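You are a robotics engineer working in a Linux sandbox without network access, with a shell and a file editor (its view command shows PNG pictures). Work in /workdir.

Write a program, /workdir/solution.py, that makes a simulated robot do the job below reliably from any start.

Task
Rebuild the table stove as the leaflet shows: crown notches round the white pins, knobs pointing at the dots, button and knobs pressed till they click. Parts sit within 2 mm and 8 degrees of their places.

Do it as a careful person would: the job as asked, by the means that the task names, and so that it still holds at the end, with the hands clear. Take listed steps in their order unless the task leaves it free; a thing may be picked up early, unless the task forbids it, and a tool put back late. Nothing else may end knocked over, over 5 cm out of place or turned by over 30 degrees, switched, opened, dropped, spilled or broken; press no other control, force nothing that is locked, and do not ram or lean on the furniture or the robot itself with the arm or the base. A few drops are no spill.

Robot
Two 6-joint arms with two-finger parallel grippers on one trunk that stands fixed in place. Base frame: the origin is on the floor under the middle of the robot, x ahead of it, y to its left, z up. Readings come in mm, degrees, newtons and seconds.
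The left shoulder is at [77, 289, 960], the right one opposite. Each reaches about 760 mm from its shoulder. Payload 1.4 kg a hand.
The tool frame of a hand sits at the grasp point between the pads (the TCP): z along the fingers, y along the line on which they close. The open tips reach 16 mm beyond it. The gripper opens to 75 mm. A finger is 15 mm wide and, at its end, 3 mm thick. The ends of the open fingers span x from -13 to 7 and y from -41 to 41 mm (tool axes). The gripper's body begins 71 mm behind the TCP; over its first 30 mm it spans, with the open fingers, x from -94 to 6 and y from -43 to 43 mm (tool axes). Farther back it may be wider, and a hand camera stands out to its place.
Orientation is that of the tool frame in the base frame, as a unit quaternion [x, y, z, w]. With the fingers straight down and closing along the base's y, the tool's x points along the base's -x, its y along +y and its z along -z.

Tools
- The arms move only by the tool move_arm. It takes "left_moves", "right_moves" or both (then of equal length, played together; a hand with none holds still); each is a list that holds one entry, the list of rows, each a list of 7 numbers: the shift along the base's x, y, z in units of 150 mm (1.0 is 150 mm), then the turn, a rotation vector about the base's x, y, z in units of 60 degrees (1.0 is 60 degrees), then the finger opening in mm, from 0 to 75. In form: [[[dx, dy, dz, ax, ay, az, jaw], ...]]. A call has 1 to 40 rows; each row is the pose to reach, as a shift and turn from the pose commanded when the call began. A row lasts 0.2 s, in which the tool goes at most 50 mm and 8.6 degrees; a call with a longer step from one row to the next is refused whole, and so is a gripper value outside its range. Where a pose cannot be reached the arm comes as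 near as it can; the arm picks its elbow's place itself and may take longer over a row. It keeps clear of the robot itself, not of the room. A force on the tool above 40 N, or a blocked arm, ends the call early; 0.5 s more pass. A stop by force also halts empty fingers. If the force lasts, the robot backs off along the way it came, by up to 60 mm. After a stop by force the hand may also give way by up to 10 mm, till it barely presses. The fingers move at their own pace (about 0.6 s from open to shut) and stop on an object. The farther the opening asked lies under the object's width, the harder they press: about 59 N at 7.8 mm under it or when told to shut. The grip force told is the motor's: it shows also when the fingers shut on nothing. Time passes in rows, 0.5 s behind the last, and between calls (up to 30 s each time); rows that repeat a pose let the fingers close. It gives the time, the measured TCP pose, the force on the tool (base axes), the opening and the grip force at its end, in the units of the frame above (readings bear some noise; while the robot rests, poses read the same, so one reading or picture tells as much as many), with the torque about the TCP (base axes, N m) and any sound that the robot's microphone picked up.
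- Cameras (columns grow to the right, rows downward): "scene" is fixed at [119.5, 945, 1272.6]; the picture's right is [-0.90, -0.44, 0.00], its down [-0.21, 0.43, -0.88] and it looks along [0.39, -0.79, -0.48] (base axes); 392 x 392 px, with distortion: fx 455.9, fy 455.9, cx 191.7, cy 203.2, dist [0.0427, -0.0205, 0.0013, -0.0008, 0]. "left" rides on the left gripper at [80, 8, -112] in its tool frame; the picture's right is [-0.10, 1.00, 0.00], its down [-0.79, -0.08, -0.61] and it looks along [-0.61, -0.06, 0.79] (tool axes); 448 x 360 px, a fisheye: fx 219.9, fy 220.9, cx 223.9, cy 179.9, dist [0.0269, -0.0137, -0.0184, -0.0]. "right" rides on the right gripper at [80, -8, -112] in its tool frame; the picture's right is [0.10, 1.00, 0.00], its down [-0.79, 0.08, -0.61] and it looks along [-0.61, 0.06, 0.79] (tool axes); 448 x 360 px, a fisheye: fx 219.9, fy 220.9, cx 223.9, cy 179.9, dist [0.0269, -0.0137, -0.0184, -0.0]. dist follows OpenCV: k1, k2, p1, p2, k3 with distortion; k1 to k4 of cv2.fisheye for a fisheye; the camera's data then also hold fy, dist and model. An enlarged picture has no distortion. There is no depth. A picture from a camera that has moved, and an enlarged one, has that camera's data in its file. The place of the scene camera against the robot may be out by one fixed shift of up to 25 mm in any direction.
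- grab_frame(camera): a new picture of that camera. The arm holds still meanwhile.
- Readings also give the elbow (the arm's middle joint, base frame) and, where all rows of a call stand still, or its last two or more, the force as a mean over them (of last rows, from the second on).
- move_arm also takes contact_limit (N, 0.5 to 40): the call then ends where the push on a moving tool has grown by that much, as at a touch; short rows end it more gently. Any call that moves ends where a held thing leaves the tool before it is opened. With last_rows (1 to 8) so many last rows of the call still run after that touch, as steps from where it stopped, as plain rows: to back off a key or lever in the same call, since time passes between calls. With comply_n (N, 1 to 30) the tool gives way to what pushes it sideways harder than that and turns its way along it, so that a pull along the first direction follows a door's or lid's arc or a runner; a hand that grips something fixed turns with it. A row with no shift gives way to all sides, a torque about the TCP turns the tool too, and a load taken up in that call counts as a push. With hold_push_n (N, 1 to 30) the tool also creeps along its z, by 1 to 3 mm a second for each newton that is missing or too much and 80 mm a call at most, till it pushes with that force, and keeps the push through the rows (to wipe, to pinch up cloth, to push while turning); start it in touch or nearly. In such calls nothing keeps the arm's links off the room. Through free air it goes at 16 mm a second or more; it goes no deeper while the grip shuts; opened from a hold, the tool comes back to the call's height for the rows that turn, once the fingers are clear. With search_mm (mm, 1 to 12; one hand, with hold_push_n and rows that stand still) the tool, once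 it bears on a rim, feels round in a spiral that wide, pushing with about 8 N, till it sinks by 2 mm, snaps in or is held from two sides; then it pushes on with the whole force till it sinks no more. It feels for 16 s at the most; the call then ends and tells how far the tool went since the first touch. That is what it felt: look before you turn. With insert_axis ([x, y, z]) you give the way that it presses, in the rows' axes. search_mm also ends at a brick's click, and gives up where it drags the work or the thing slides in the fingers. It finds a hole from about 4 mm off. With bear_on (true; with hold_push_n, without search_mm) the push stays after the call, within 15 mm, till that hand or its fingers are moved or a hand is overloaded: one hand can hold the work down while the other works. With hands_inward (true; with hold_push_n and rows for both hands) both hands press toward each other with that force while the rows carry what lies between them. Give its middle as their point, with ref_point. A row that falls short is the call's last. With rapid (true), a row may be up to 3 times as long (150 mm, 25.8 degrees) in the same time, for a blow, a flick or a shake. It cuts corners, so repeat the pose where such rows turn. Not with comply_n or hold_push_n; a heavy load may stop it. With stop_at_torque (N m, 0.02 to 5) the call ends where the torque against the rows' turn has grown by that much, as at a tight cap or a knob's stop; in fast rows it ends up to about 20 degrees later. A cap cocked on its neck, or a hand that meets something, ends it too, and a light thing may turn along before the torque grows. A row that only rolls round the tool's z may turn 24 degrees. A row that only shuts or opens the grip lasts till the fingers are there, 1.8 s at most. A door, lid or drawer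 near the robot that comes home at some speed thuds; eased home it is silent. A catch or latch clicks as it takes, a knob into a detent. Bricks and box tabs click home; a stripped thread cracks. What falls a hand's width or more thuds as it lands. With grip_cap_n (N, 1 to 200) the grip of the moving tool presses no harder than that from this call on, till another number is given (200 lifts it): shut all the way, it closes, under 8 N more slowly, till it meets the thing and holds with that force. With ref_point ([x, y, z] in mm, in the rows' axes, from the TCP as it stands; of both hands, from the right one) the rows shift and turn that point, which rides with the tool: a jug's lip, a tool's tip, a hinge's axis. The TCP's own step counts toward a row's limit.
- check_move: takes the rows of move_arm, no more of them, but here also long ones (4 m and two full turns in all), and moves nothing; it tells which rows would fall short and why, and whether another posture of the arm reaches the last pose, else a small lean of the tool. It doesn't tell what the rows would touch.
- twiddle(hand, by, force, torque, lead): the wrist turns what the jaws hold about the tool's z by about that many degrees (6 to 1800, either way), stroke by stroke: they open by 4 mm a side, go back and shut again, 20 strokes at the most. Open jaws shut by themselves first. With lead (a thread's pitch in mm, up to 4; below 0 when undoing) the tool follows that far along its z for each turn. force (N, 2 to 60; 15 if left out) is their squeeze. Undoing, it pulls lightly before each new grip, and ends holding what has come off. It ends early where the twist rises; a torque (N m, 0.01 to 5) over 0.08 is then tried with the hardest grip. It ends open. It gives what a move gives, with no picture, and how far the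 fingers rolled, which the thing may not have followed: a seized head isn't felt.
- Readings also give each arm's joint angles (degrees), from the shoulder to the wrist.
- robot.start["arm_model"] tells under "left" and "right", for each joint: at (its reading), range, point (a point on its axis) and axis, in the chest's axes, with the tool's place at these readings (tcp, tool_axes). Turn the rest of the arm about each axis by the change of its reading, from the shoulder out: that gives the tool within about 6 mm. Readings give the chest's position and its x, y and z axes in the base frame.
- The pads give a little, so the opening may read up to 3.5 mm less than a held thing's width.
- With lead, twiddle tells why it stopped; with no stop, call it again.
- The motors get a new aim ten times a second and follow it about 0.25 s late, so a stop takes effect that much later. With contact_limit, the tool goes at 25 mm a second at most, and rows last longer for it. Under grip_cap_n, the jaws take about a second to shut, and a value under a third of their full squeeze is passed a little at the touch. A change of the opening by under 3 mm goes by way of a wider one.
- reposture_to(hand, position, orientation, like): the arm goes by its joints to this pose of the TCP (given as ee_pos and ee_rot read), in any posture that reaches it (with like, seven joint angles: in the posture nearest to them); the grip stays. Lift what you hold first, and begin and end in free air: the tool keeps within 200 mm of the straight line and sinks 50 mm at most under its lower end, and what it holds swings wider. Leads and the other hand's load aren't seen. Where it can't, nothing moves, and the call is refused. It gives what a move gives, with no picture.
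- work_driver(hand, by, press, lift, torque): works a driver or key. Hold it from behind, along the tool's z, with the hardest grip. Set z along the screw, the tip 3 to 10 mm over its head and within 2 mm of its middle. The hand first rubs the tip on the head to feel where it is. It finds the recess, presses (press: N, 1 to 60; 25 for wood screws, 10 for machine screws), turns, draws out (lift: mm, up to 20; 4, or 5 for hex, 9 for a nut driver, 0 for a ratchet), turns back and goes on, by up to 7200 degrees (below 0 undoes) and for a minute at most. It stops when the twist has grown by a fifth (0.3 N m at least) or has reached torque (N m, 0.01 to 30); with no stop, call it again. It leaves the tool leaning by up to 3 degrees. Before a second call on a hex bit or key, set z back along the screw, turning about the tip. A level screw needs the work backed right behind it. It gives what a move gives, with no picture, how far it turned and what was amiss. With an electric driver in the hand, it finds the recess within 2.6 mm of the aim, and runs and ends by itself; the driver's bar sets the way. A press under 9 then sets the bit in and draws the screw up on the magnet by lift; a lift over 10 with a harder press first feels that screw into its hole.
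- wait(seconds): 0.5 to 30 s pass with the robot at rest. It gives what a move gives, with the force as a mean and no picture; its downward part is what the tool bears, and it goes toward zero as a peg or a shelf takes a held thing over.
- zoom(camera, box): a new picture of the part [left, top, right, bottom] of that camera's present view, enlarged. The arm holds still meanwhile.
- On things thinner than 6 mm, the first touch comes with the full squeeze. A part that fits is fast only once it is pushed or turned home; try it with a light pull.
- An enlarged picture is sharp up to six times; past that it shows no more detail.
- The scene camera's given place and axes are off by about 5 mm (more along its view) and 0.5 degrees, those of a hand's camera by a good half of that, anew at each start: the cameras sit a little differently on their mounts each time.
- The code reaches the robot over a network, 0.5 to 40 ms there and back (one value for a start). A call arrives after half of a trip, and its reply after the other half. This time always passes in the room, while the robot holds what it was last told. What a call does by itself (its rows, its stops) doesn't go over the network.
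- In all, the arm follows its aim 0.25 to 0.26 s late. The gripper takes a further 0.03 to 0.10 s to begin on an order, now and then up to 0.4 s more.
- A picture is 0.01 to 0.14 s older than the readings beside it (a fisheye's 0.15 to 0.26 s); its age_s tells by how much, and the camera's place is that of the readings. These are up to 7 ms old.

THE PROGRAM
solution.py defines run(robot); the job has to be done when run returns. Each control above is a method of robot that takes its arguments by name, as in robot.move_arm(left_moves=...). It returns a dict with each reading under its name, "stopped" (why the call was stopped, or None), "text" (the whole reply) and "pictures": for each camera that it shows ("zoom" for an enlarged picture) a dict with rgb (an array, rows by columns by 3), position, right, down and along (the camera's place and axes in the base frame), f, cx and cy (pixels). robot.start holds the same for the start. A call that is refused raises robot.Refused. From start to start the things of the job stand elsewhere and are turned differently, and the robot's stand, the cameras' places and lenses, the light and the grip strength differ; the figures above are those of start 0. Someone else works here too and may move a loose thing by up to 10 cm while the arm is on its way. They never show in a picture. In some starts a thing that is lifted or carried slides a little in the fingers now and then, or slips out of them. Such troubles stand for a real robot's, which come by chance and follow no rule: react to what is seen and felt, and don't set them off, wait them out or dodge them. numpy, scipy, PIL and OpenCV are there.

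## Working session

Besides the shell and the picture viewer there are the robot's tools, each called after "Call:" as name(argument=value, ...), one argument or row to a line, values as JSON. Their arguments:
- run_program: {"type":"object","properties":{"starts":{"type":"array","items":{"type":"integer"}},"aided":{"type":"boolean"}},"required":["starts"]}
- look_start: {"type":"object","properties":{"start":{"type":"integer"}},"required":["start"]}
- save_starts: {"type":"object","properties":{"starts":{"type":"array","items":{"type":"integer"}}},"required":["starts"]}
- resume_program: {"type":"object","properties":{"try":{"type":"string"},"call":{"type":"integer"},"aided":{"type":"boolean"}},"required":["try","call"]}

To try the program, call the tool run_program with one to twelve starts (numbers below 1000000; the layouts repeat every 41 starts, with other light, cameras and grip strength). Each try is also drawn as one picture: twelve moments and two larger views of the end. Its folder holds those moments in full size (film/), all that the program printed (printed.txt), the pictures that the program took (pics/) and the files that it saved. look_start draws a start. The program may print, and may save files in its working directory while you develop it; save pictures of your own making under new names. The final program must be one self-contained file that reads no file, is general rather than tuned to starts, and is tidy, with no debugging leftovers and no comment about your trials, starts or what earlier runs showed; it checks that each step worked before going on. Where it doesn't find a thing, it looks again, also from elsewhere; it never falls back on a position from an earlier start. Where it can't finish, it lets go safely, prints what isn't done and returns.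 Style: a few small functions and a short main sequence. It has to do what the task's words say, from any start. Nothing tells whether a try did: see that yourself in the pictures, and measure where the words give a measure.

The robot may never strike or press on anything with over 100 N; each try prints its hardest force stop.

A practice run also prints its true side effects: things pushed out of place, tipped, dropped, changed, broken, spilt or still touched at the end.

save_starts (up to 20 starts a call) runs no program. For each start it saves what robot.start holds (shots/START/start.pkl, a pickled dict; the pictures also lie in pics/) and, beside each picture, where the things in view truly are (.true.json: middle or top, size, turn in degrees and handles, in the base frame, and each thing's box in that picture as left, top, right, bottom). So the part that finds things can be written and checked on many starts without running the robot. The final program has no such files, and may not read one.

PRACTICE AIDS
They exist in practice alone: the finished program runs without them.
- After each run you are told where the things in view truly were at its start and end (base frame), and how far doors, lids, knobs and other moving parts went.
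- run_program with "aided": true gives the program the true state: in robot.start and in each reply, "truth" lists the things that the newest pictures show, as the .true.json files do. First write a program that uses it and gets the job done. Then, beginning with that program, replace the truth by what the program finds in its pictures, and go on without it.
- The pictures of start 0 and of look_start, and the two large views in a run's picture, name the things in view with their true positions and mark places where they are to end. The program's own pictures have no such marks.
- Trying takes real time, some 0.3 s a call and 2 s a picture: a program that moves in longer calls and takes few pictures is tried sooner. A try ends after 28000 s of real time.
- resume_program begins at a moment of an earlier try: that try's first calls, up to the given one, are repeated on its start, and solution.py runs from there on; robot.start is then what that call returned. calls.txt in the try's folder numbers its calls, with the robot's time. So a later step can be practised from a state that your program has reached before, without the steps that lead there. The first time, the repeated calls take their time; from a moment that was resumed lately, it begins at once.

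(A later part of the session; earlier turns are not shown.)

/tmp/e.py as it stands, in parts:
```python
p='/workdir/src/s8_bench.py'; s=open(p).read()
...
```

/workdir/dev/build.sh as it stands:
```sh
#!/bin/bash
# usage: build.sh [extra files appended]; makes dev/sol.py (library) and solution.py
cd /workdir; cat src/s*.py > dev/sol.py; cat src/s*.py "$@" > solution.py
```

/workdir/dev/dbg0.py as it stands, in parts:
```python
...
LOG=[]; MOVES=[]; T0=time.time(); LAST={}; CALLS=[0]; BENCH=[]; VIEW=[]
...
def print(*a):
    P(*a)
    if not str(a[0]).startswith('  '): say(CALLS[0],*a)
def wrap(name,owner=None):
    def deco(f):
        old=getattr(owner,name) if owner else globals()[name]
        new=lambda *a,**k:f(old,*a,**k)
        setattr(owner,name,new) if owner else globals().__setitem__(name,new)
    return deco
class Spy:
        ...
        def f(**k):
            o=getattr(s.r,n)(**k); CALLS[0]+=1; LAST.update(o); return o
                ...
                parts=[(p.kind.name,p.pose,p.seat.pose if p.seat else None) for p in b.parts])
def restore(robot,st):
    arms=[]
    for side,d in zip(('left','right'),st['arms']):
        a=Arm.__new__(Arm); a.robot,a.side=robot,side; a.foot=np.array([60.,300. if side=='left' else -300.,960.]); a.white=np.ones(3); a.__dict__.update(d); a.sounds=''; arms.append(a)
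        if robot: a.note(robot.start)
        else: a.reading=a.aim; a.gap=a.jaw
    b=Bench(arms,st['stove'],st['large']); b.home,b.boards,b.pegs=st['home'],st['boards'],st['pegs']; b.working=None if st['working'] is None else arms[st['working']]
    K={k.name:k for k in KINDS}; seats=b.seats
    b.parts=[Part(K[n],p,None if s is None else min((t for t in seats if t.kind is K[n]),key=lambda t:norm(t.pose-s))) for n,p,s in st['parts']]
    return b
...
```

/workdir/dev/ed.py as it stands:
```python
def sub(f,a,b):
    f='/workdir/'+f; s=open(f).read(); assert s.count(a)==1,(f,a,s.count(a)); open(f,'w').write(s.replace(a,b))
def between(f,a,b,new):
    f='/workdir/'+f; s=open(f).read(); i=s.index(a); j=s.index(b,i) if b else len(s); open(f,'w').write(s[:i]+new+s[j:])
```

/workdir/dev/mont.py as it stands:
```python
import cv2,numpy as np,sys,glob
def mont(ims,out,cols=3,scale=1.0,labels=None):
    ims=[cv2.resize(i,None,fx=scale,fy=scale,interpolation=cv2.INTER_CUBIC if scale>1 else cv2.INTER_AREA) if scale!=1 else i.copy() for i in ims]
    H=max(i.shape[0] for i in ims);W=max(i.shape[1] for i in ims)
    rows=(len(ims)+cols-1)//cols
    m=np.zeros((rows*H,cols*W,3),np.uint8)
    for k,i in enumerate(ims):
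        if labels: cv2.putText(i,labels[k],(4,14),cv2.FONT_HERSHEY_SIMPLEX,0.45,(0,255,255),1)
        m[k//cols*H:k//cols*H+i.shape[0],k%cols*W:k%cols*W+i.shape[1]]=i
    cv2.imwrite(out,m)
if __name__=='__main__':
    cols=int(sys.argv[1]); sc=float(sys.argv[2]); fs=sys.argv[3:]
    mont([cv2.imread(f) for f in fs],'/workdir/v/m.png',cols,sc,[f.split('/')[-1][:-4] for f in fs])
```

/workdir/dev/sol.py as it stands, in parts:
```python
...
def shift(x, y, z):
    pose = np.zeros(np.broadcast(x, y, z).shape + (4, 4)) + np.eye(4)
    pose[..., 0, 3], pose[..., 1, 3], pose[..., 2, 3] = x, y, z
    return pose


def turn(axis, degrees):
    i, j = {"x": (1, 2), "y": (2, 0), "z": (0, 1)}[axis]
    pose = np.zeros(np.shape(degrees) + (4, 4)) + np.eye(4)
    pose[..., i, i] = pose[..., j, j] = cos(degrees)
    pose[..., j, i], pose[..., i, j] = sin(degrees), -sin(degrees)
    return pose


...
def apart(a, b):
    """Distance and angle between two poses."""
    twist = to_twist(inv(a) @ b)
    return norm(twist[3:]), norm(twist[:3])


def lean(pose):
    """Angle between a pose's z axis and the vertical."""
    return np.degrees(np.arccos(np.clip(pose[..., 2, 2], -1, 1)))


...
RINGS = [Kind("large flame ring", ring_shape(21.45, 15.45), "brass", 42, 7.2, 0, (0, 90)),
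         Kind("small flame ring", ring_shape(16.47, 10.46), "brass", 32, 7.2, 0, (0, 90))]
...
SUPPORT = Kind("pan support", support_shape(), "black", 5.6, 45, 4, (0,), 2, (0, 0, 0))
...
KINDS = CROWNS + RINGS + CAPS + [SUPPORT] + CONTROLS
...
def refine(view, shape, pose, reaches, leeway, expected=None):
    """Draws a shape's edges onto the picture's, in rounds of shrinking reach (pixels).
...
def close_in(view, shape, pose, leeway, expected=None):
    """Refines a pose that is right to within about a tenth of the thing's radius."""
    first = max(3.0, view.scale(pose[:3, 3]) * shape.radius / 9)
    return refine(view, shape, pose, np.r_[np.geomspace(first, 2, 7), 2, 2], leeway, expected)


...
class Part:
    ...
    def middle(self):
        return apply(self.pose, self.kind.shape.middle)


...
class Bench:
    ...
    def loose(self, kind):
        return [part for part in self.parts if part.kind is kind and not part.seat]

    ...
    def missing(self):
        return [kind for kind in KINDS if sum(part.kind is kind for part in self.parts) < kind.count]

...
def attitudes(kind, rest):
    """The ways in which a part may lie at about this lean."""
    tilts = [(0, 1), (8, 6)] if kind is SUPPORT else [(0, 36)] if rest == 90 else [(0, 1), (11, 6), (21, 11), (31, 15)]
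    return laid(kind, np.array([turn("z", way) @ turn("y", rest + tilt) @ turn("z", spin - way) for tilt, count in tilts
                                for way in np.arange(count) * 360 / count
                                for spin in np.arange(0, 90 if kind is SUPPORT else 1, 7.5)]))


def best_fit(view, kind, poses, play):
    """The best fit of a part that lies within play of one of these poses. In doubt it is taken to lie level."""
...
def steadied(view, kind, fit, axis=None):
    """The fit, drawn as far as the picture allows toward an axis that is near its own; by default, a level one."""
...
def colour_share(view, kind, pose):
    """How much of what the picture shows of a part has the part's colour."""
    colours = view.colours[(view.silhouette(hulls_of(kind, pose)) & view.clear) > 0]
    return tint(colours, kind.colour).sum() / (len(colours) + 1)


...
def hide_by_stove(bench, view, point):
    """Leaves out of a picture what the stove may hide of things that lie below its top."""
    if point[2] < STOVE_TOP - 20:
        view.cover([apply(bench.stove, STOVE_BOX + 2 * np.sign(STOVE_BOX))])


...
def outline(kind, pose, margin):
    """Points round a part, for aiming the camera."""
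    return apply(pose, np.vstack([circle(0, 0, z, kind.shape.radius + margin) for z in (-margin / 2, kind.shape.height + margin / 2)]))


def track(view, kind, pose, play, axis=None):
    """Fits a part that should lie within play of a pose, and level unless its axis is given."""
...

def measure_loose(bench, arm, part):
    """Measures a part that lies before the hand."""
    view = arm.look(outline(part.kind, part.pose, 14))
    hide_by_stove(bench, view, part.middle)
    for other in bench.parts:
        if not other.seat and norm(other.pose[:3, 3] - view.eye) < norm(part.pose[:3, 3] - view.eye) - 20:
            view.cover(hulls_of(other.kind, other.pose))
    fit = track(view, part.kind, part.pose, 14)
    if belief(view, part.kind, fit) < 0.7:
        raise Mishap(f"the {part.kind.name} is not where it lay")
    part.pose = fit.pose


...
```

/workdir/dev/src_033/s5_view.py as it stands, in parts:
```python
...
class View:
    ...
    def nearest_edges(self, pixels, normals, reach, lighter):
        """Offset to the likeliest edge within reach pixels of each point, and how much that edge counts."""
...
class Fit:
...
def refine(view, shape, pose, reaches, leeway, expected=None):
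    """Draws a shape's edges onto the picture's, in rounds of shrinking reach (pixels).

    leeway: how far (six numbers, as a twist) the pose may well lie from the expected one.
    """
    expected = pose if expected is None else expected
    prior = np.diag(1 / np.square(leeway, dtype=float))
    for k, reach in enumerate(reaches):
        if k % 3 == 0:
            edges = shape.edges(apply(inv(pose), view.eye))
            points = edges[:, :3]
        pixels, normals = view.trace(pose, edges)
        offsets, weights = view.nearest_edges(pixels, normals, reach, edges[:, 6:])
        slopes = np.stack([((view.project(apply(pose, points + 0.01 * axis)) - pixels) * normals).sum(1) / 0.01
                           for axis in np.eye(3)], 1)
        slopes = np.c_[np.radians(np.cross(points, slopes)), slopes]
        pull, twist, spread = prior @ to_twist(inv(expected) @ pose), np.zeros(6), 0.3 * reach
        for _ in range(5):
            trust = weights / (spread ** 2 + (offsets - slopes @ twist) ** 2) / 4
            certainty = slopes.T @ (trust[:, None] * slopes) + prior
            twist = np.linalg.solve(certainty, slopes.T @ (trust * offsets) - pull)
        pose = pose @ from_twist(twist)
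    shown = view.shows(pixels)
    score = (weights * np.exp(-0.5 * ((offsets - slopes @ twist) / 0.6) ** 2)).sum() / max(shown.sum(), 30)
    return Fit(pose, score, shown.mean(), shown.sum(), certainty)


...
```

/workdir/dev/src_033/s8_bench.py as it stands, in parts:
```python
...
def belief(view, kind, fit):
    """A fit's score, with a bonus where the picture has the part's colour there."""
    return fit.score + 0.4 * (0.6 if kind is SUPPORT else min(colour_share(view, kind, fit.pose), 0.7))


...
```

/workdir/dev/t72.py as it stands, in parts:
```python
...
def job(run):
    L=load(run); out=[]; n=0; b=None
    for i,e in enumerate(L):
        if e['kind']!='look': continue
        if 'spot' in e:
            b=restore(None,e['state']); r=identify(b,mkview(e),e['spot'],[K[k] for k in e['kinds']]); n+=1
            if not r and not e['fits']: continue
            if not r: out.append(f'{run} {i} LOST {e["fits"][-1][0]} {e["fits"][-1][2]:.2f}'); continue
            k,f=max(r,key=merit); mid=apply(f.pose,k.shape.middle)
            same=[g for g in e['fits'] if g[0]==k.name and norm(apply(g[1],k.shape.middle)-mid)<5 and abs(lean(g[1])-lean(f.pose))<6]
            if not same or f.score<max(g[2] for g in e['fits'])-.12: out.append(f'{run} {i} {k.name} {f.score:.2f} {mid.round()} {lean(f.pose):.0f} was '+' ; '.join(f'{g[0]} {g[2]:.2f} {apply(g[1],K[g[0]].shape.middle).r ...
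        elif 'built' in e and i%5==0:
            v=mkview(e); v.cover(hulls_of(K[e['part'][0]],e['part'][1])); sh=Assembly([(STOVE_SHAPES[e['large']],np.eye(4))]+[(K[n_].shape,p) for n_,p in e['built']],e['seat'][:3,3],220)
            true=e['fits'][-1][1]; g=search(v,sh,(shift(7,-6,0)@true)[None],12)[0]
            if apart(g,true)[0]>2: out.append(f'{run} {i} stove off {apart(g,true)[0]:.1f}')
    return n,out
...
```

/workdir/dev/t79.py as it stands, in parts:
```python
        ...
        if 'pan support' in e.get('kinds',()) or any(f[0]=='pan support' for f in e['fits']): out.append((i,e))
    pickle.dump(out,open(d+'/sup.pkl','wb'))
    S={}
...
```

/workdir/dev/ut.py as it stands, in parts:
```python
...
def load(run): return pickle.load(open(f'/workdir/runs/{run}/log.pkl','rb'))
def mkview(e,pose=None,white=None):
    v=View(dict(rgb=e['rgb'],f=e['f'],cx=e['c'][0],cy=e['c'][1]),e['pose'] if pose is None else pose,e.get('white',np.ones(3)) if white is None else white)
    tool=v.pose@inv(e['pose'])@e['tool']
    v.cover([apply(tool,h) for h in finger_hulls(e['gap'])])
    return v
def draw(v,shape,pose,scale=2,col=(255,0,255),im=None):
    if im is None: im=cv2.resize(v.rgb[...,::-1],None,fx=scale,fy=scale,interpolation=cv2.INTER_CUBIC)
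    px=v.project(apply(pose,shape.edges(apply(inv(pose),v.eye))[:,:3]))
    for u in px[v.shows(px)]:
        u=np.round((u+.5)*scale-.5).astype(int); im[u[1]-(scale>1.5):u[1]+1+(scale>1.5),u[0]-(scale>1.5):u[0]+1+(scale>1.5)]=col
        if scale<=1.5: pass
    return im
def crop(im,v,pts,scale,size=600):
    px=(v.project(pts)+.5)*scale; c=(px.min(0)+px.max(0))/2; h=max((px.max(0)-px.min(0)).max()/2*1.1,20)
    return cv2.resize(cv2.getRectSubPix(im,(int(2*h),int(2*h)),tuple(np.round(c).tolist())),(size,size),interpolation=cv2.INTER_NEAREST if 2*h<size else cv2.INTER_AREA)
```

View /workdir/v/m.png

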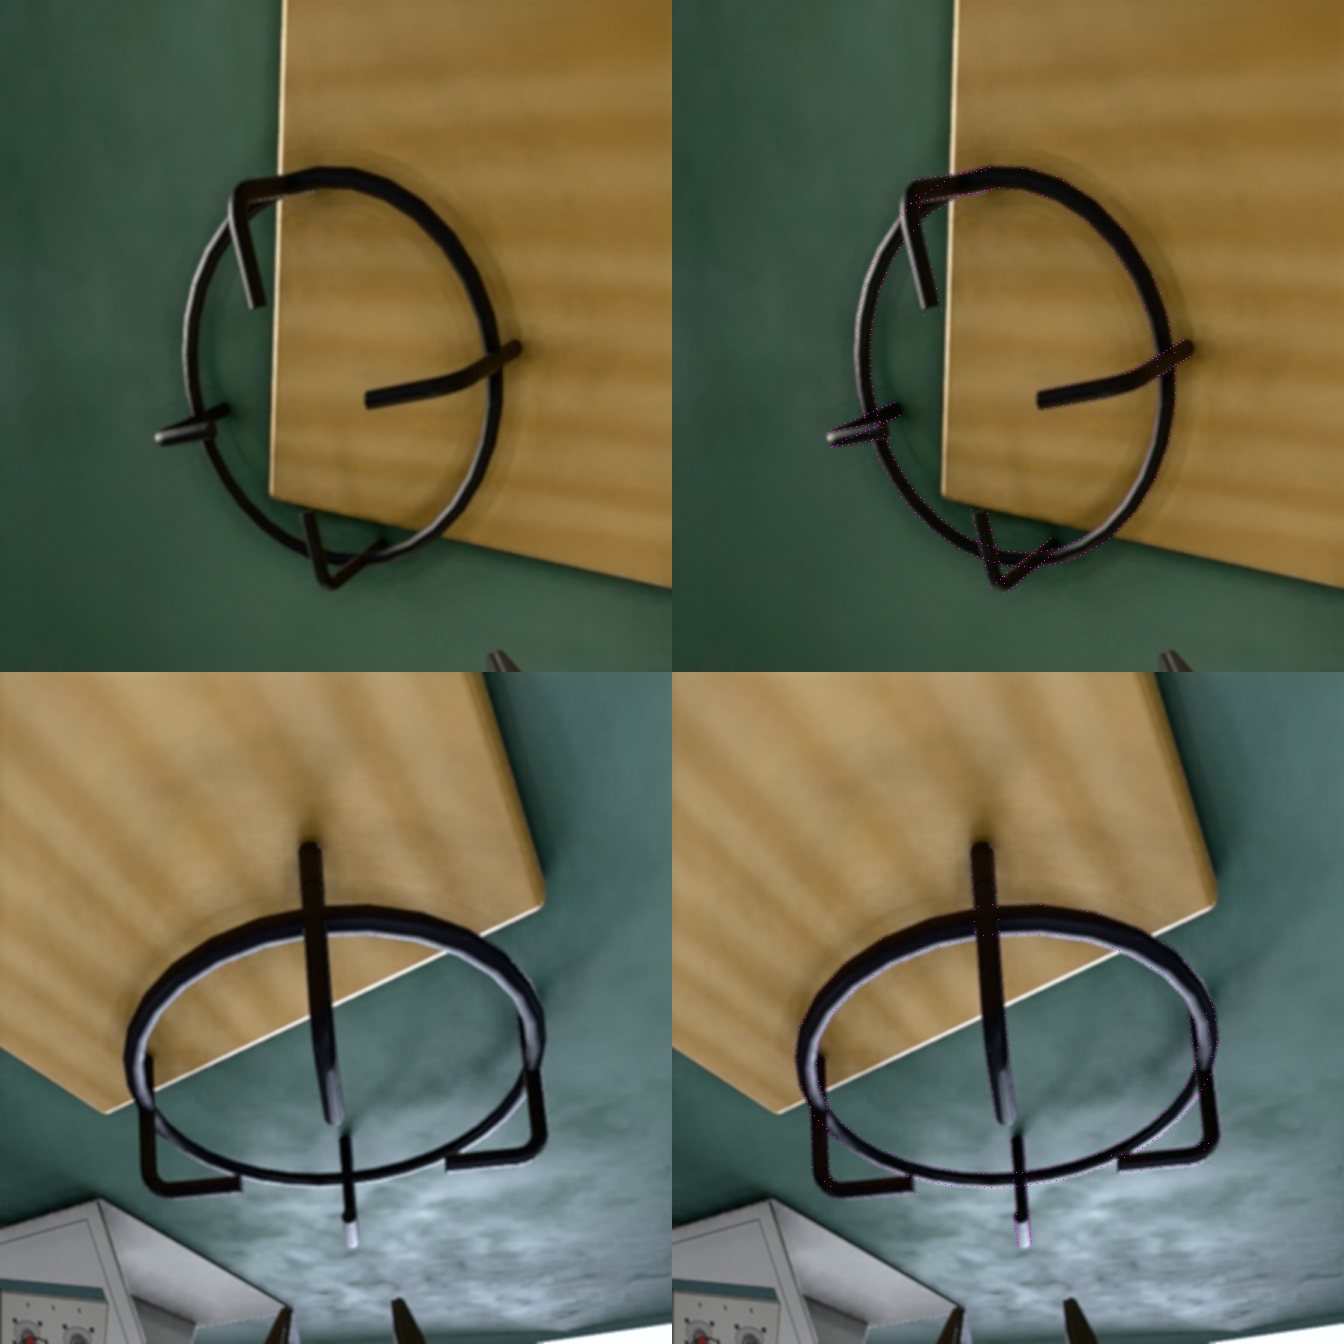

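```bash
cd /workdir/dev; cat > t81.py <<'E'
# scores of true / false support fits, with and without polarity in the last rounds
from ut import *
import sol
from multiprocessing import Pool
exec(open('dbg0.py').read().split("def restore")[1].split("@wrap")[0].join(["def restore",""]))
class NoPol:
    def __init__(s,sh): s.sh=sh
    def edges(s,eye):
        e=s.sh.edges(eye); e[:,6]=0; return e
NP=NoPol(SUPPORT.shape)
def job(d):
    out=[]
    for i,e in pickle.load(open(d+'/sup.pkl','rb')):
        v=mkview(e)
        if 'spot' in e:
            b=restore(None,e['state']); hide_by_stove(b,v,e['spot']); f=steadied(v,SUPPORT,best_fit(v,SUPPORT,shift(*e['spot'])@attitudes(SUPPORT,0),26))
        elif e['tag']=='measure_loose': f=track(v,SUPPORT,e['prior'],14)
        else: continue
        g=refine(v,NP,f.pose,(2,2,2),(2,2,2,3,3,3))
        w=close_in(v,SUPPORT.shape,f.pose@turn('z',45),(4,4,2,3,3,3)); w2=refine(v,NP,w.pose,(2,2,2),(2,2,2,3,3,3))
        m=track(v,SUPPORT,shift(25,25,0)@f.pose,14)
        out.append((d[-3:],i,e['tag'][:9],f.score,g.score,apart(f.pose,g.pose)[0],w.score,w2.score,m.score,apart(m.pose,f.pose)[0],colour_share(v,SUPPORT,f.pose)))
    return out
with Pool(2) as p: R=sum(p.map(job,sorted(glob.glob('/workdir/runs/033_start*')),1),[])
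pickle.dump(R,open('/tmp/R.pkl','wb'))
R.sort(key=lambda r:r[3])
F=[r for r in R if r[3]<.4]; T=[r for r in R if r[3]>=.4]
print('false',len(F),np.percentile([r[3] for r in F],[50,90,100]),np.percentile([r[4] for r in F],[50,90,100]))
for k,n in zip(range(3,11),'pol nopol moved wrongspin wrongspin_nopol shifted shiftedby colour'.split()): print(n,np.percentile([r[k] for r in T],[0,10,50,90,100]))
for r in F[-4:]+T[:14]: print(*r[:3],np.array(r[3:]))
E
time python t81.py
```

```text
false 48 [0.16 0.2  0.22] [0.21 0.29 0.3 ]
pol [0.43 0.47 0.6  0.68 0.73]
nopol [0.54 0.58 0.65 0.73 0.77]
moved [0.   0.03 0.18 0.94 1.31]
wrongspin [0.27 0.3  0.4  0.49 0.54]
wrongspin_nopol [0.36 0.39 0.45 0.52 0.57]
shifted [0.09 0.14 0.53 0.66 0.72]
shiftedby [ 0.    0.    0.02 17.51 33.99]
colour [0.25 0.38 0.47 0.57 0.95]
205 194 close_up [ 0.2   0.29  0.5   0.17  0.25  0.11 33.06  0.48]
205 363 close_up [ 0.21  0.29  0.24  0.14  0.21  0.15 57.44  0.59]
205 225 close_up [ 0.21  0.29  0.48  0.15  0.22  0.08 33.21  0.65]
224 156 close_up [0.22 0.25 0.18 0.08 0.13 0.19 6.68 0.06]
228 143 measure_l [ 0.43  0.59  0.52  0.27  0.42  0.15 10.09  0.43]
228 147 measure_l [ 0.44  0.61  0.57  0.28  0.42  0.15 10.33  0.44]
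228 151 measure_l [ 0.44  0.61  0.57  0.27  0.43  0.16 13.7   0.46]
205 231 measure_l [0.46 0.54 0.22 0.28 0.37 0.46 0.03 0.42]
205 261 close_up [0.46 0.58 1.16 0.31 0.41 0.46 0.21 0.47]
205 78 close_up [0.46 0.58 1.31 0.3  0.4  0.46 0.01 0.48]
205 292 close_up [0.47 0.6  1.21 0.31 0.4  0.47 0.02 0.5 ]
205 73 close_up [0.47 0.58 0.74 0.34 0.44 0.32 5.05 0.45]
205 359 close_up [0.47 0.59 1.19 0.31 0.39 0.47 0.01 0.5 ]
205 192 close_up [0.47 0.6  1.1  0.3  0.4  0.47 0.12 0.49]
205 44 close_up [0.47 0.6  0.99 0.31 0.41 0.47 0.02 0.48]
205 331 close_up [0.47 0.6  1.05 0.31 0.4  0.48 0.01 0.52]
205 223 close_up [0.47 0.6  0.95 0.3  0.41 0.47 0.02 0.49]
228 155 measure_l [0.48 0.6  0.18 0.29 0.39 0.17 6.21 0.49]
real	0m42.875s
user	1m16.023s
sys	0m1.515s
```

```bash
cd /workdir/dev; python - <<'E'
from ed import *
sub('src/s5_view.py','''view.nearest_edges(pixels, normals, reach, edges[:, 6:])
''','''view.nearest_edges(pixels, normals, reach, edges[:, 6:] * (reach > 2))   # a wire's very edge may glint
''')
sub('src/s8_bench.py','(0.6 if kind is SUPPORT','(0.8 if kind is SUPPORT')
E
./build.sh; cat t62.py; cat > t82.py <<'E'
# margins of the acceptance tests, by kind
from ut import *
from multiprocessing import Pool
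exec(open('dbg0.py').read().split("def restore")[1].split("@wrap")[0].join(["def restore",""]))
K={k.name:k for k in KINDS}
def job(d):
    out=[]
    for i,e in enumerate(pickle.load(open(d+'/log.pkl','rb'))):
        if e['kind']!='look' or not e['fits']: continue
        f=max(e['fits'],key=lambda f:f[2]); v=mkview(e)
        out.append((d[-3:],i,e['tag'],f[0],f[2],belief(v,K[f[0]],Fit(f[1],f[2],0,0,0)) if f[0] in K else 0))
    return out
with Pool(2) as p: R=sum(p.map(job,sorted(d for a in sys.argv[1:] for d in glob.glob(f'/workdir/runs/{a}_start*')),1),[])
for tag in sorted({r[2] for r in R}):
    for k in sorted({r[3].split()[-1] for r in R if r[2]==tag}):
        c=5 if tag in('close_up','measure_loose') else 4
        S=sorted((r for r in R if r[2]==tag and r[3].endswith(k)),key=lambda r:r[c])
        print(tag,k,len(S),'median %.2f'%S[len(S)//2][c],' '.join('%.2f(%s:%d)'%(r[c],r[0],r[1]) for r in S[:4]))
E
python t82.py 033
```

```text
from ut import *
K={k.name:k for k in KINDS}; n=0; D=[]
for run in sys.argv[1:]:
    L=load(run)
    for i,e in enumerate(L):
        if e['kind']!='look' or 'prior' not in e or len(e['fits'])!=1: continue
        name,old,s=e['fits'][0]; k=K[name]; v=mkview(e); p=e['prior']
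        if e['tag']=='measure_loose' and p[2,3]<780 and s<0.4: continue
        f=track(v,k,p,{'measure_held':6,'measure_loose':14}.get(e['tag'],8),p[:3,2] if e['tag']=='measure_held' else None); d=apart(old,f.pose); D.append((*d,f.score-s))
        if d[0]>1.5 or d[1]>2.5: print(run,i,e['tag'],name,'%.2f->%.2f'%(s,f.score),'old',to_twist(inv(p)@old).round(1),'new',to_twist(inv(p)@f.pose).round(1))
D=np.array(D); print(len(D),np.percentile(D,[50,90,99],axis=0))
close_up button 12 median 0.97 0.90(205:39) 0.92(209:37) 0.94(218:33) 0.95(233:37)
close_up cap 28 median 1.11 0.83(205:36) 0.84(218:192) 0.87(205:35) 0.88(230:34)
close_up crown 26 median 1.13 1.02(220:93) 1.04(224:39) 1.06(218:37) 1.07(225:42)
close_up knob 24 median 1.04 0.85(225:39) 0.94(234:45) 0.95(212:37) 0.98(225:43)
close_up ring 31 median 0.92 0.76(212:107) 0.82(225:137) 0.82(225:34) 0.82(209:40)
close_up support 36 median 0.96 0.83(233:45) 0.86(228:145) 0.86(228:149) 0.86(228:44)
measure_held button 54 median 0.78 0.55(230:163) 0.59(234:194) 0.61(218:260) 0.61(234:198)
measure_held cap 104 median 0.87 0.47(224:117) 0.55(205:141) 0.57(233:123) 0.58(228:107)
measure_held crown 108 median 0.79 0.65(228:54) 0.66(234:69) 0.69(234:56) 0.70(234:77)
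measure_held knob 112 median 0.69 0.58(224:213) 0.59(228:171) 0.59(218:248) 0.59(218:244)
measure_held ring 113 median 0.80 0.63(233:87) 0.63(205:132) 0.65(212:91) 0.65(225:141)
measure_held support 68 median 0.54 0.40(225:195) 0.47(234:175) 0.48(228:159) 0.48(205:305)
measure_loose button 34 median 0.97 0.86(228:186) 0.87(225:226) 0.87(209:162) 0.88(228:182)
measure_loose cap 90 median 1.14 0.00(224:122) 0.75(212:141) 0.76(224:116) 0.82(205:140)
measure_loose crown 96 median 1.12 0.90(218:71) 0.93(205:99) 0.94(205:98) 0.94(225:65)
measure_loose knob 57 median 1.03 0.85(218:240) 0.88(234:181) 0.89(234:182) 0.92(233:157)
measure_loose ring 87 median 1.02 0.78(205:130) 0.79(212:89) 0.81(212:114) 0.82(234:112)
measure_loose support 34 median 0.94 0.75(228:143) 0.76(228:147) 0.76(228:151) 0.78(205:231)
misplacement button 23 median 0.65 0.48(228:206) 0.51(233:203) 0.54(234:223) 0.58(225:234)
misplacement cap 55 median 0.85 0.53(230:203) 0.56(230:108) 0.60(228:214) 0.62(205:151)
misplacement crown 27 median 0.80 0.69(225:72) 0.69(205:108) 0.71(234:60) 0.71(234:82)
misplacement knob 45 median 0.76 0.60(228:179) 0.61(234:189) 0.61(228:204) 0.64(233:198)
misplacement ring 28 median 0.70 0.58(233:100) 0.58(228:84) 0.60(212:97) 0.60(234:103)
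misplacement support 48 median 0.58 0.47(205:307) 0.48(228:212) 0.50(228:163) 0.50(234:227)
seat_seen stove 691 median 0.69 0.45(205:308) 0.46(233:196) 0.46(233:188) 0.46(218:304)
shows_under cap 29 median 0.84 0.59(228:218) 0.69(233:215) 0.74(234:236) 0.75(225:269)
```

```bash
cd /workdir/dev; cat > t83.py <<'E'
from ut import *
K={k.name:k for k in KINDS}
ims=[];lab=[]
for a in sys.argv[2:]:
    s,i=a.split(':'); e=load(f'{sys.argv[1]}_start{s}')[int(i)]; v=mkview(e); f=max([f for f in e['fits'] if f[0]!='stove'],key=lambda f:f[2]); k=K[f[0]]
    ims.append(crop(draw(v,k.shape,f[1],3),v,outline(k,f[1],8),3,360)); lab.append('%s %.2f col %.2f'%(a,f[2],colour_share(v,k,f[1])))
mont(ims,'/workdir/v/m.png',4,1,lab)
E
python t83.py 033 212:107 225:137 225:34 209:40 205:130 212:89 212:141 224:116 205:36 218:192 205:140 230:34; for s in 212 225 220; do grep -n -E "nothing|Trying" ../runs/033_start$s/all.txt | cut -c1-100 | head -8; done
```

```text
100: 340  564 Trying again: the part slipped out of the fingers
57: 231  399 Trying again: the fingers missed the small flame ring
58: 233  402 v77 [325.  15. 740.] nothing
89: 320  538 Trying again: the part slipped out of the fingers
91: 324  543 v104 [472. 172. 802.] nothing
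92: 326  547 v105 [472. 172. 802.] nothing
93: 328  550 v106 [472. 172. 802.] nothing
19: 123  251 Trying again: the part slipped out of the fingers
21: 127  256 v51 [436.  29. 802.] nothing
22: 129  258 v52 [436.  29. 802.] nothing
23: 132  267 v53 [436.  29. 802.] nothing
25: 141  284 v58 [350.  30. 802.] nothing
26: 143  287 v59 [422. -30. 802.] nothing
27: 145  290 v60 [428. 102. 802.] nothing
28: 147  292 v61 [426.  -8. 802.] nothing
```

View /workdir/v/m.png

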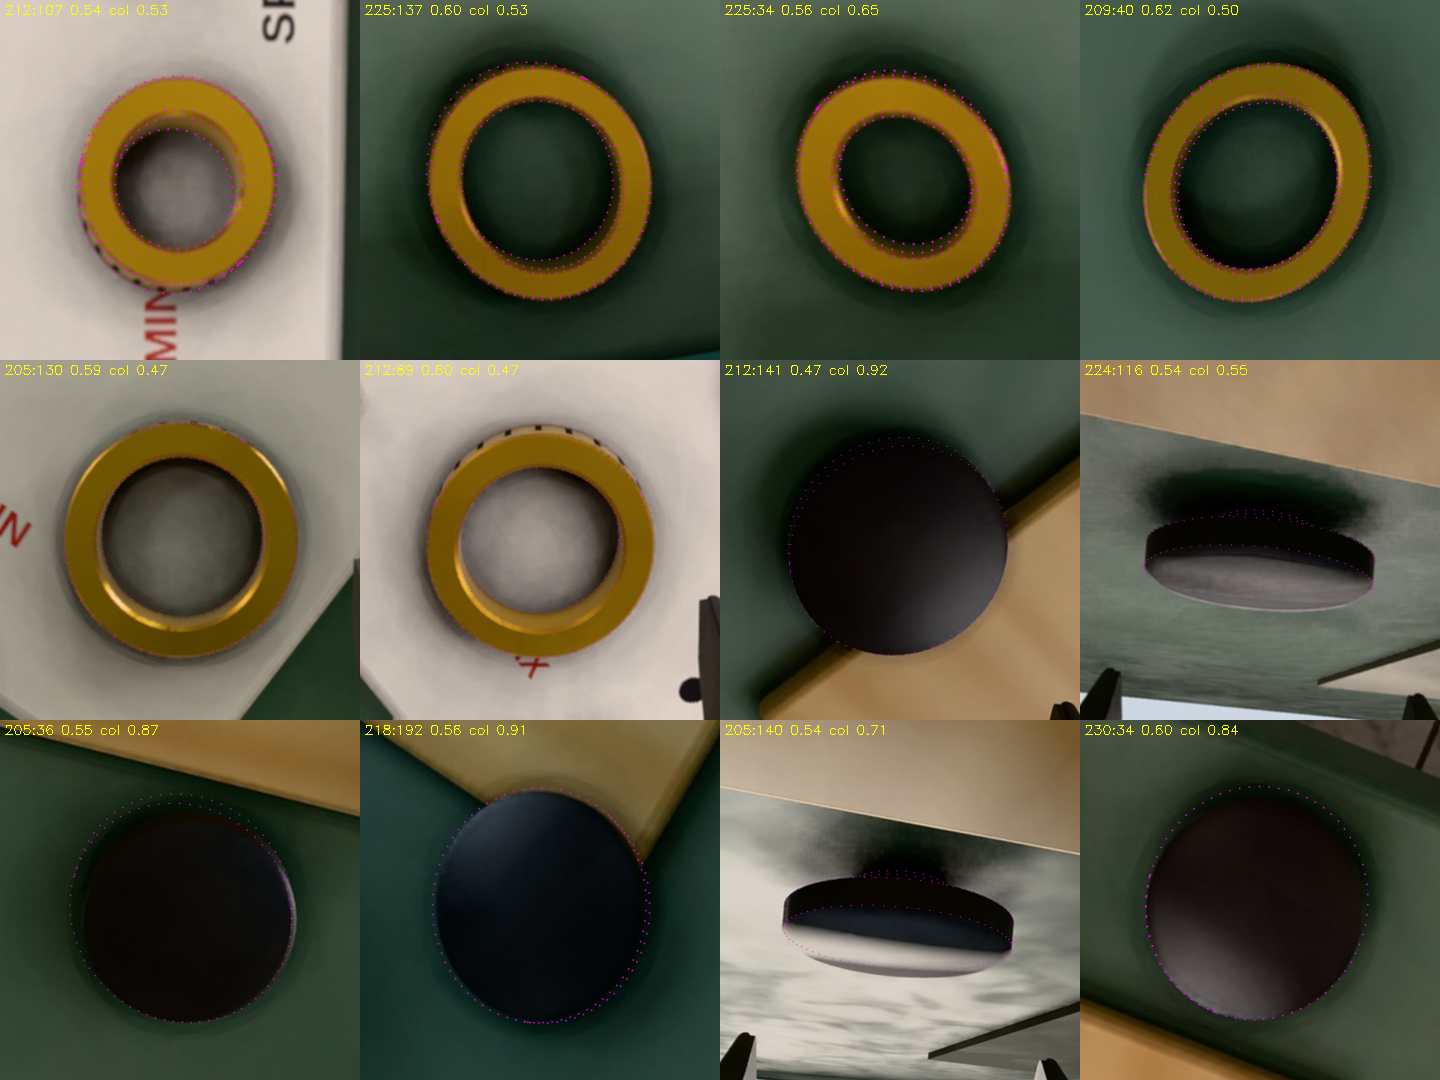

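```bash
cd /workdir/runs; for s in 205 230; do grep -E " v[0-9]+ \[.*cap" 033_start$s/all.txt | cut -c1-260 | head -5;  grep -A3 -E "LEG.*cap" 033_start$s/all.txt | cut -c1-130; done; grep -E " v19[0-9] " 033_start218/all.txt | cut -c1-220
```

```text
  83  192 v35 [ 580. -336.  740.] large cap 0.59 [ 577. -336.  741.] tilt 2;
  85  198 v36 [ 580. -336.  740.] large cap 0.55 [ 577. -332.  747.] tilt 10; small cap 0.47 [ 574. -338.  749.] tilt 33;
  87  201 v37 [ 740. -174.  740.] small cap 0.82 [ 746. -166.  740.] tilt 0;
 417  707 LEG stop small cap right cost 27.7 tilt 52 off 5 [ 746. -166.  740.] -> [460. 200. 802.]
 420  716   v139 measure_loose 0.72 [-0.4  0.5 -0.   0.8 -1.3 -2.3]
 424  721   v140 measure_loose 0.54 [ 0.3  0.5 -0.   0.7  0.2 -0.5]
 430  729   lower short -2.6 [-1.  -0.3] F [ 3.4 -0.2  0. ]
--
 439  745 LEG seat small cap left cost 5.8 tilt 30 off 0 [461. 204. 804.] -> [579.  63. 831.]
 442  754   v143 measure_loose 0.93 [-0.8  0.9  0.   1.5 -3.4 -3.5]
 445  758   v144 measure_loose 0.94 [ 0.   0.   0.  -0.5  0.3  0. ]
 447  761   lower short 1.6 [0.9 0.1] F [-0.5 -0.3  1.1]
--
 472  786 LEG stop large cap right cost 8.0 tilt 20 off 0 [ 577. -336.  741.] -> [480.  20. 802.]
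 475  794   v154 measure_loose 0.89 [ 0.   2.6 -0.   1.8 -0.4 -2.4]
 479  800   lower short -2.7 [-2.   0.6] F [ 2.1 -0.1 -0.5]
 480  800   v155 measure_loose 0.79 [ 0.  -0.1  0.   0.2  0.5  0.4]
--
 493  821 LEG seat large cap left cost 3.0 tilt 20 off 0 [480.  20. 802.] -> [577. 239. 831.]
 497  832   v158 measure_loose 0.90 [-0.2  0.4  0.   1.8 -1.6  0.7]
 501  837   v159 measure_loose 0.90 [-0.2  0.1  0.   0.4  0.6  0.8]
 502  838   lower short 2.7 [ 1.1 -1.6] F [ 1.7 -1.5  0.4]
  75  184 v30 [394. 148. 740.] large cap 0.83 [396. 150. 740.] tilt 0;
  83  197 v34 [ 382. -124.  740.] small cap 0.60 [ 378. -121.  745.] tilt 22;
 327  554 LEG seat large cap left cost 6.0 tilt 35 off 0 [396. 150. 740.] -> [621. 211. 831.]
 329  560   v102 measure_loose 0.95 [-0.2 -0.3 -0.  -2.5 -3.8 -0. ]
 334  566   v103 measure_loose 0.94 [-0.  -0.   0.  -0.3 -0.5  0.3]
 343  578   gap 50.4 off [-0.6  0.2  0.4 -0.3 -0.7 -0.9]
--
 360  594 LEG seat small cap left cost 15.9 tilt 37 off 5 [ 378. -121.  745.] -> [616.  35. 831.]
 362  598   v111 measure_loose 0.91 [ 3.7 21.9 -0.   2.2 -4.5 -1.4]
 362  598 LEG seat small cap left cost 15.8 tilt 40 off 0 [ 381. -126.  745.] -> [616.  35. 831.]
 364  603   v113 measure_loose 0.80 [ 0.5 -0.2  0.   0.1  0.9  0.4]
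 369  609   v114 measure_loose 0.65 [-0.5 -0.4 -0.   1.   0.7  0.1]
 377  620   gap 40.4 off [-0.2 -0.1  0.1  0.6  0.   1.4]
 587  945 v192 [380. -20. 740.] small cap 0.56 [376. -22. 748.] tilt 1;
 589  948 v193 [380. -20. 740.] small cap 0.62 [378. -21. 736.] tilt 4;
 591  952   v195 measure_loose 0.80 [-1.4 -0.1  0.  -3.1 -0.8  2. ]
 596  958   v196 measure_loose 0.79 [-0.1  0.1 -0.  -0.3 -0.6  0.4]
 605  970   v197 measure_held 0.76 [-0.6  0.   0.  -1.8 -1.6  0.2]
 615  990   v199 measure_loose 0.97 [-0.3 -0.1  0.   4.5  0.2  6.4]
```

```bash
cd /workdir/dev; python - <<'E'
from ed import *
between('src/s8_bench.py','''    """A fit's score, with a bonus where''','''

def hide_by_stove''','''    """A fit's score, with a bonus where the picture has the part's colour there. A ring needs less of it, a wire none."""
    bonus = 0.28 * min(colour_share(view, kind, fit.pose) / (0.48 if kind in RINGS else 0.7), 1)
    return fit.score + (0.32 if kind is SUPPORT else bonus)
''')
E
./build.sh; time python t72.py 033 | cut -c1-170; sed -i "s/        name,old,s=e\['fits'\]\[0\]; k=K\[name\]/        if __import__('os').environ.get('ONLY','') not in e['fits'][0][0]: continue\n        name,old,s=e['fits'][0]; k=K[name]/" t62.py; ONLY=support python t62.py $(cd ../runs; ls -d 033_*)
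```

```text
247
033_start205 44 pan support 0.59 [666. 471. 768.] 5 was 
033_start205 46 pan support 0.57 [452. 518. 767.] 5 was 
033_start205 73 pan support 0.57 [665. 473. 769.] 3 was 
033_start205 78 pan support 0.57 [666. 472. 767.] 5 was 
033_start205 165 stove off 2.1
033_start205 192 pan support 0.59 [666. 472. 768.] 5 was 
033_start205 223 pan support 0.59 [666. 471. 767.] 5 was 
033_start205 232 pan support 0.57 [452. 518. 767.] 5 was 
033_start205 238 pan support 0.57 [452. 518. 767.] 4 was 
033_start205 261 pan support 0.57 [666. 471. 767.] 5 was 
033_start205 292 pan support 0.59 [666. 472. 768.] 5 was 
033_start205 331 pan support 0.60 [666. 471. 768.] 5 was 
033_start205 359 pan support 0.59 [666. 471. 768.] 5 was 
033_start209 135 stove off 2.2
033_start209 150 stove off 2.1
033_start209 200 stove off 2.0
033_start212 190 stove off 3.9
033_start212 230 stove off 2.5
033_start212 250 stove off 2.8
033_start213 130 stove off 2.1
033_start213 170 stove off 4.5
033_start213 185 stove off 3.8
033_start213 215 stove off 2.8
033_start220 235 stove off 3.8
033_start220 255 stove off 2.4
033_start220 270 stove off 3.3
033_start220 275 stove off 3.0
033_start220 285 stove off 5.7
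033_start224 145 stove off 2.1
033_start224 165 stove off 2.7
033_start224 185 stove off 8.5
033_start224 200 stove off 2.4
033_start224 220 stove off 2.8
033_start224 235 stove off 4.1
033_start225 170 stove off 2.8
033_start225 215 stove off 3.6
033_start225 235 stove off 2.6
033_start225 240 stove off 2.0
033_start225 250 stove off 2.0
033_start225 260 stove off 2.1
033_start228 90 stove off 2.1
033_start228 125 stove off 3.1
033_start228 200 stove off 4.4
033_start228 205 stove off 7.8
033_start230 55 stove off 4.7
033_start230 70 stove off 2.8
033_start230 120 stove off 8.5
033_start230 155 stove off 2.5
033_start230 170 stove off 2.3
033_start230 185 stove off 2.2
139 [[0.09 0.06 0.05]
 [0.22 0.12 0.08]
 [0.45 0.23 0.16]]
real	1m5.911s
user	1m59.305s
sys	0m4.023s
```

```bash
cd /workdir/dev; sed -i "s/elif 'built' in e and i%5==0/elif 0/" t72.py; python t72.py 033 032 | cut -c1-170 | grep -v "205.*support"; python - <<'E'
import pickle
L=pickle.load(open('/workdir/runs/032_start52/log.pkl','rb')); print(L[0]['truth'][:2])
E
cat > dbg5.py <<'E'


# ---- development: survey only
@wrap('rebuild')
def _(old,bench):
    say('missing',[k.name for k in bench.missing()],'vain',sum('spot' in e and not e['fits'] for e in LOG),'looks',sum('spot' in e for e in LOG))
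    say('; '.join('%s %d %d t%d'%(p.kind.name[0]+p.kind.name.split()[-1],*p.middle[:2],lean(p.pose)) for k in KINDS for p in bench.loose(k)))
    LOG[:]=[e for e in LOG if 'spot' in e]; bench.seats=[]; bench.working=None
E
./build.sh dev/dbg0.py dev/dbg5.py
```

```text
378
032_start166 0 button 0.61 [ 299. -264.  749.] 1 was button 0.61 [ 299. -264.  749.] 1 ; button 0.74 [ 299. -264.  749.] 179
[{'name': 'table stove', 'centre': [435.0, 230.0, 784.0], 'size': [360.0, 260.0, 89.0], 'yaw': -90.0, 'tilt': 0, 'foot_top_z': [740.0, 829.0]}, {'name': 'large burner crown', 'centre': [482.0, 5.0, 761.0], 'size': [58.0, 58.0, 26.0], 'yaw': -84.0, 'tilt': 0, 'foot_top_z': [748.0, 773.0]}]
```

```bash
cd /workdir/dev; cat > dbg5.py <<'E'


# ---- development: survey only
@wrap('rebuild')
def _(old,bench):
    T=[t for e in LOG if e.get('truth') for t in e['truth']]; bad=[]
    for p in bench.parts:
        t=min((t for t in T if all(w in t['name'] for w in p.kind.name.split())),key=lambda t:norm(p.middle-t['centre']))
        if norm(p.middle-t['centre'])>11 or abs(lean(p.pose)-t['tilt'])>10: bad.append('%s off %.0f tilt %.0f/%.0f'%(p.kind.name,norm(p.middle-t['centre']),lean(p.pose),t['tilt']))
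    say('missing',[k.name for k in bench.missing()],'vain',sum('spot' in e and not e['fits'] for e in LOG),'looks',sum('spot' in e for e in LOG),bad)
    LOG[:]=[e for e in LOG if 'spot' in e]; bench.seats=[]; bench.working=None
E
./build.sh dev/dbg0.py dev/dbg5.py; python -c "print([410+l for l in (0,1,2,3,4,6,7,9,10,13,14,16)])"
```

```text
[410, 411, 412, 413, 414, 416, 417, 419, 420, 423, 424, 426]
```

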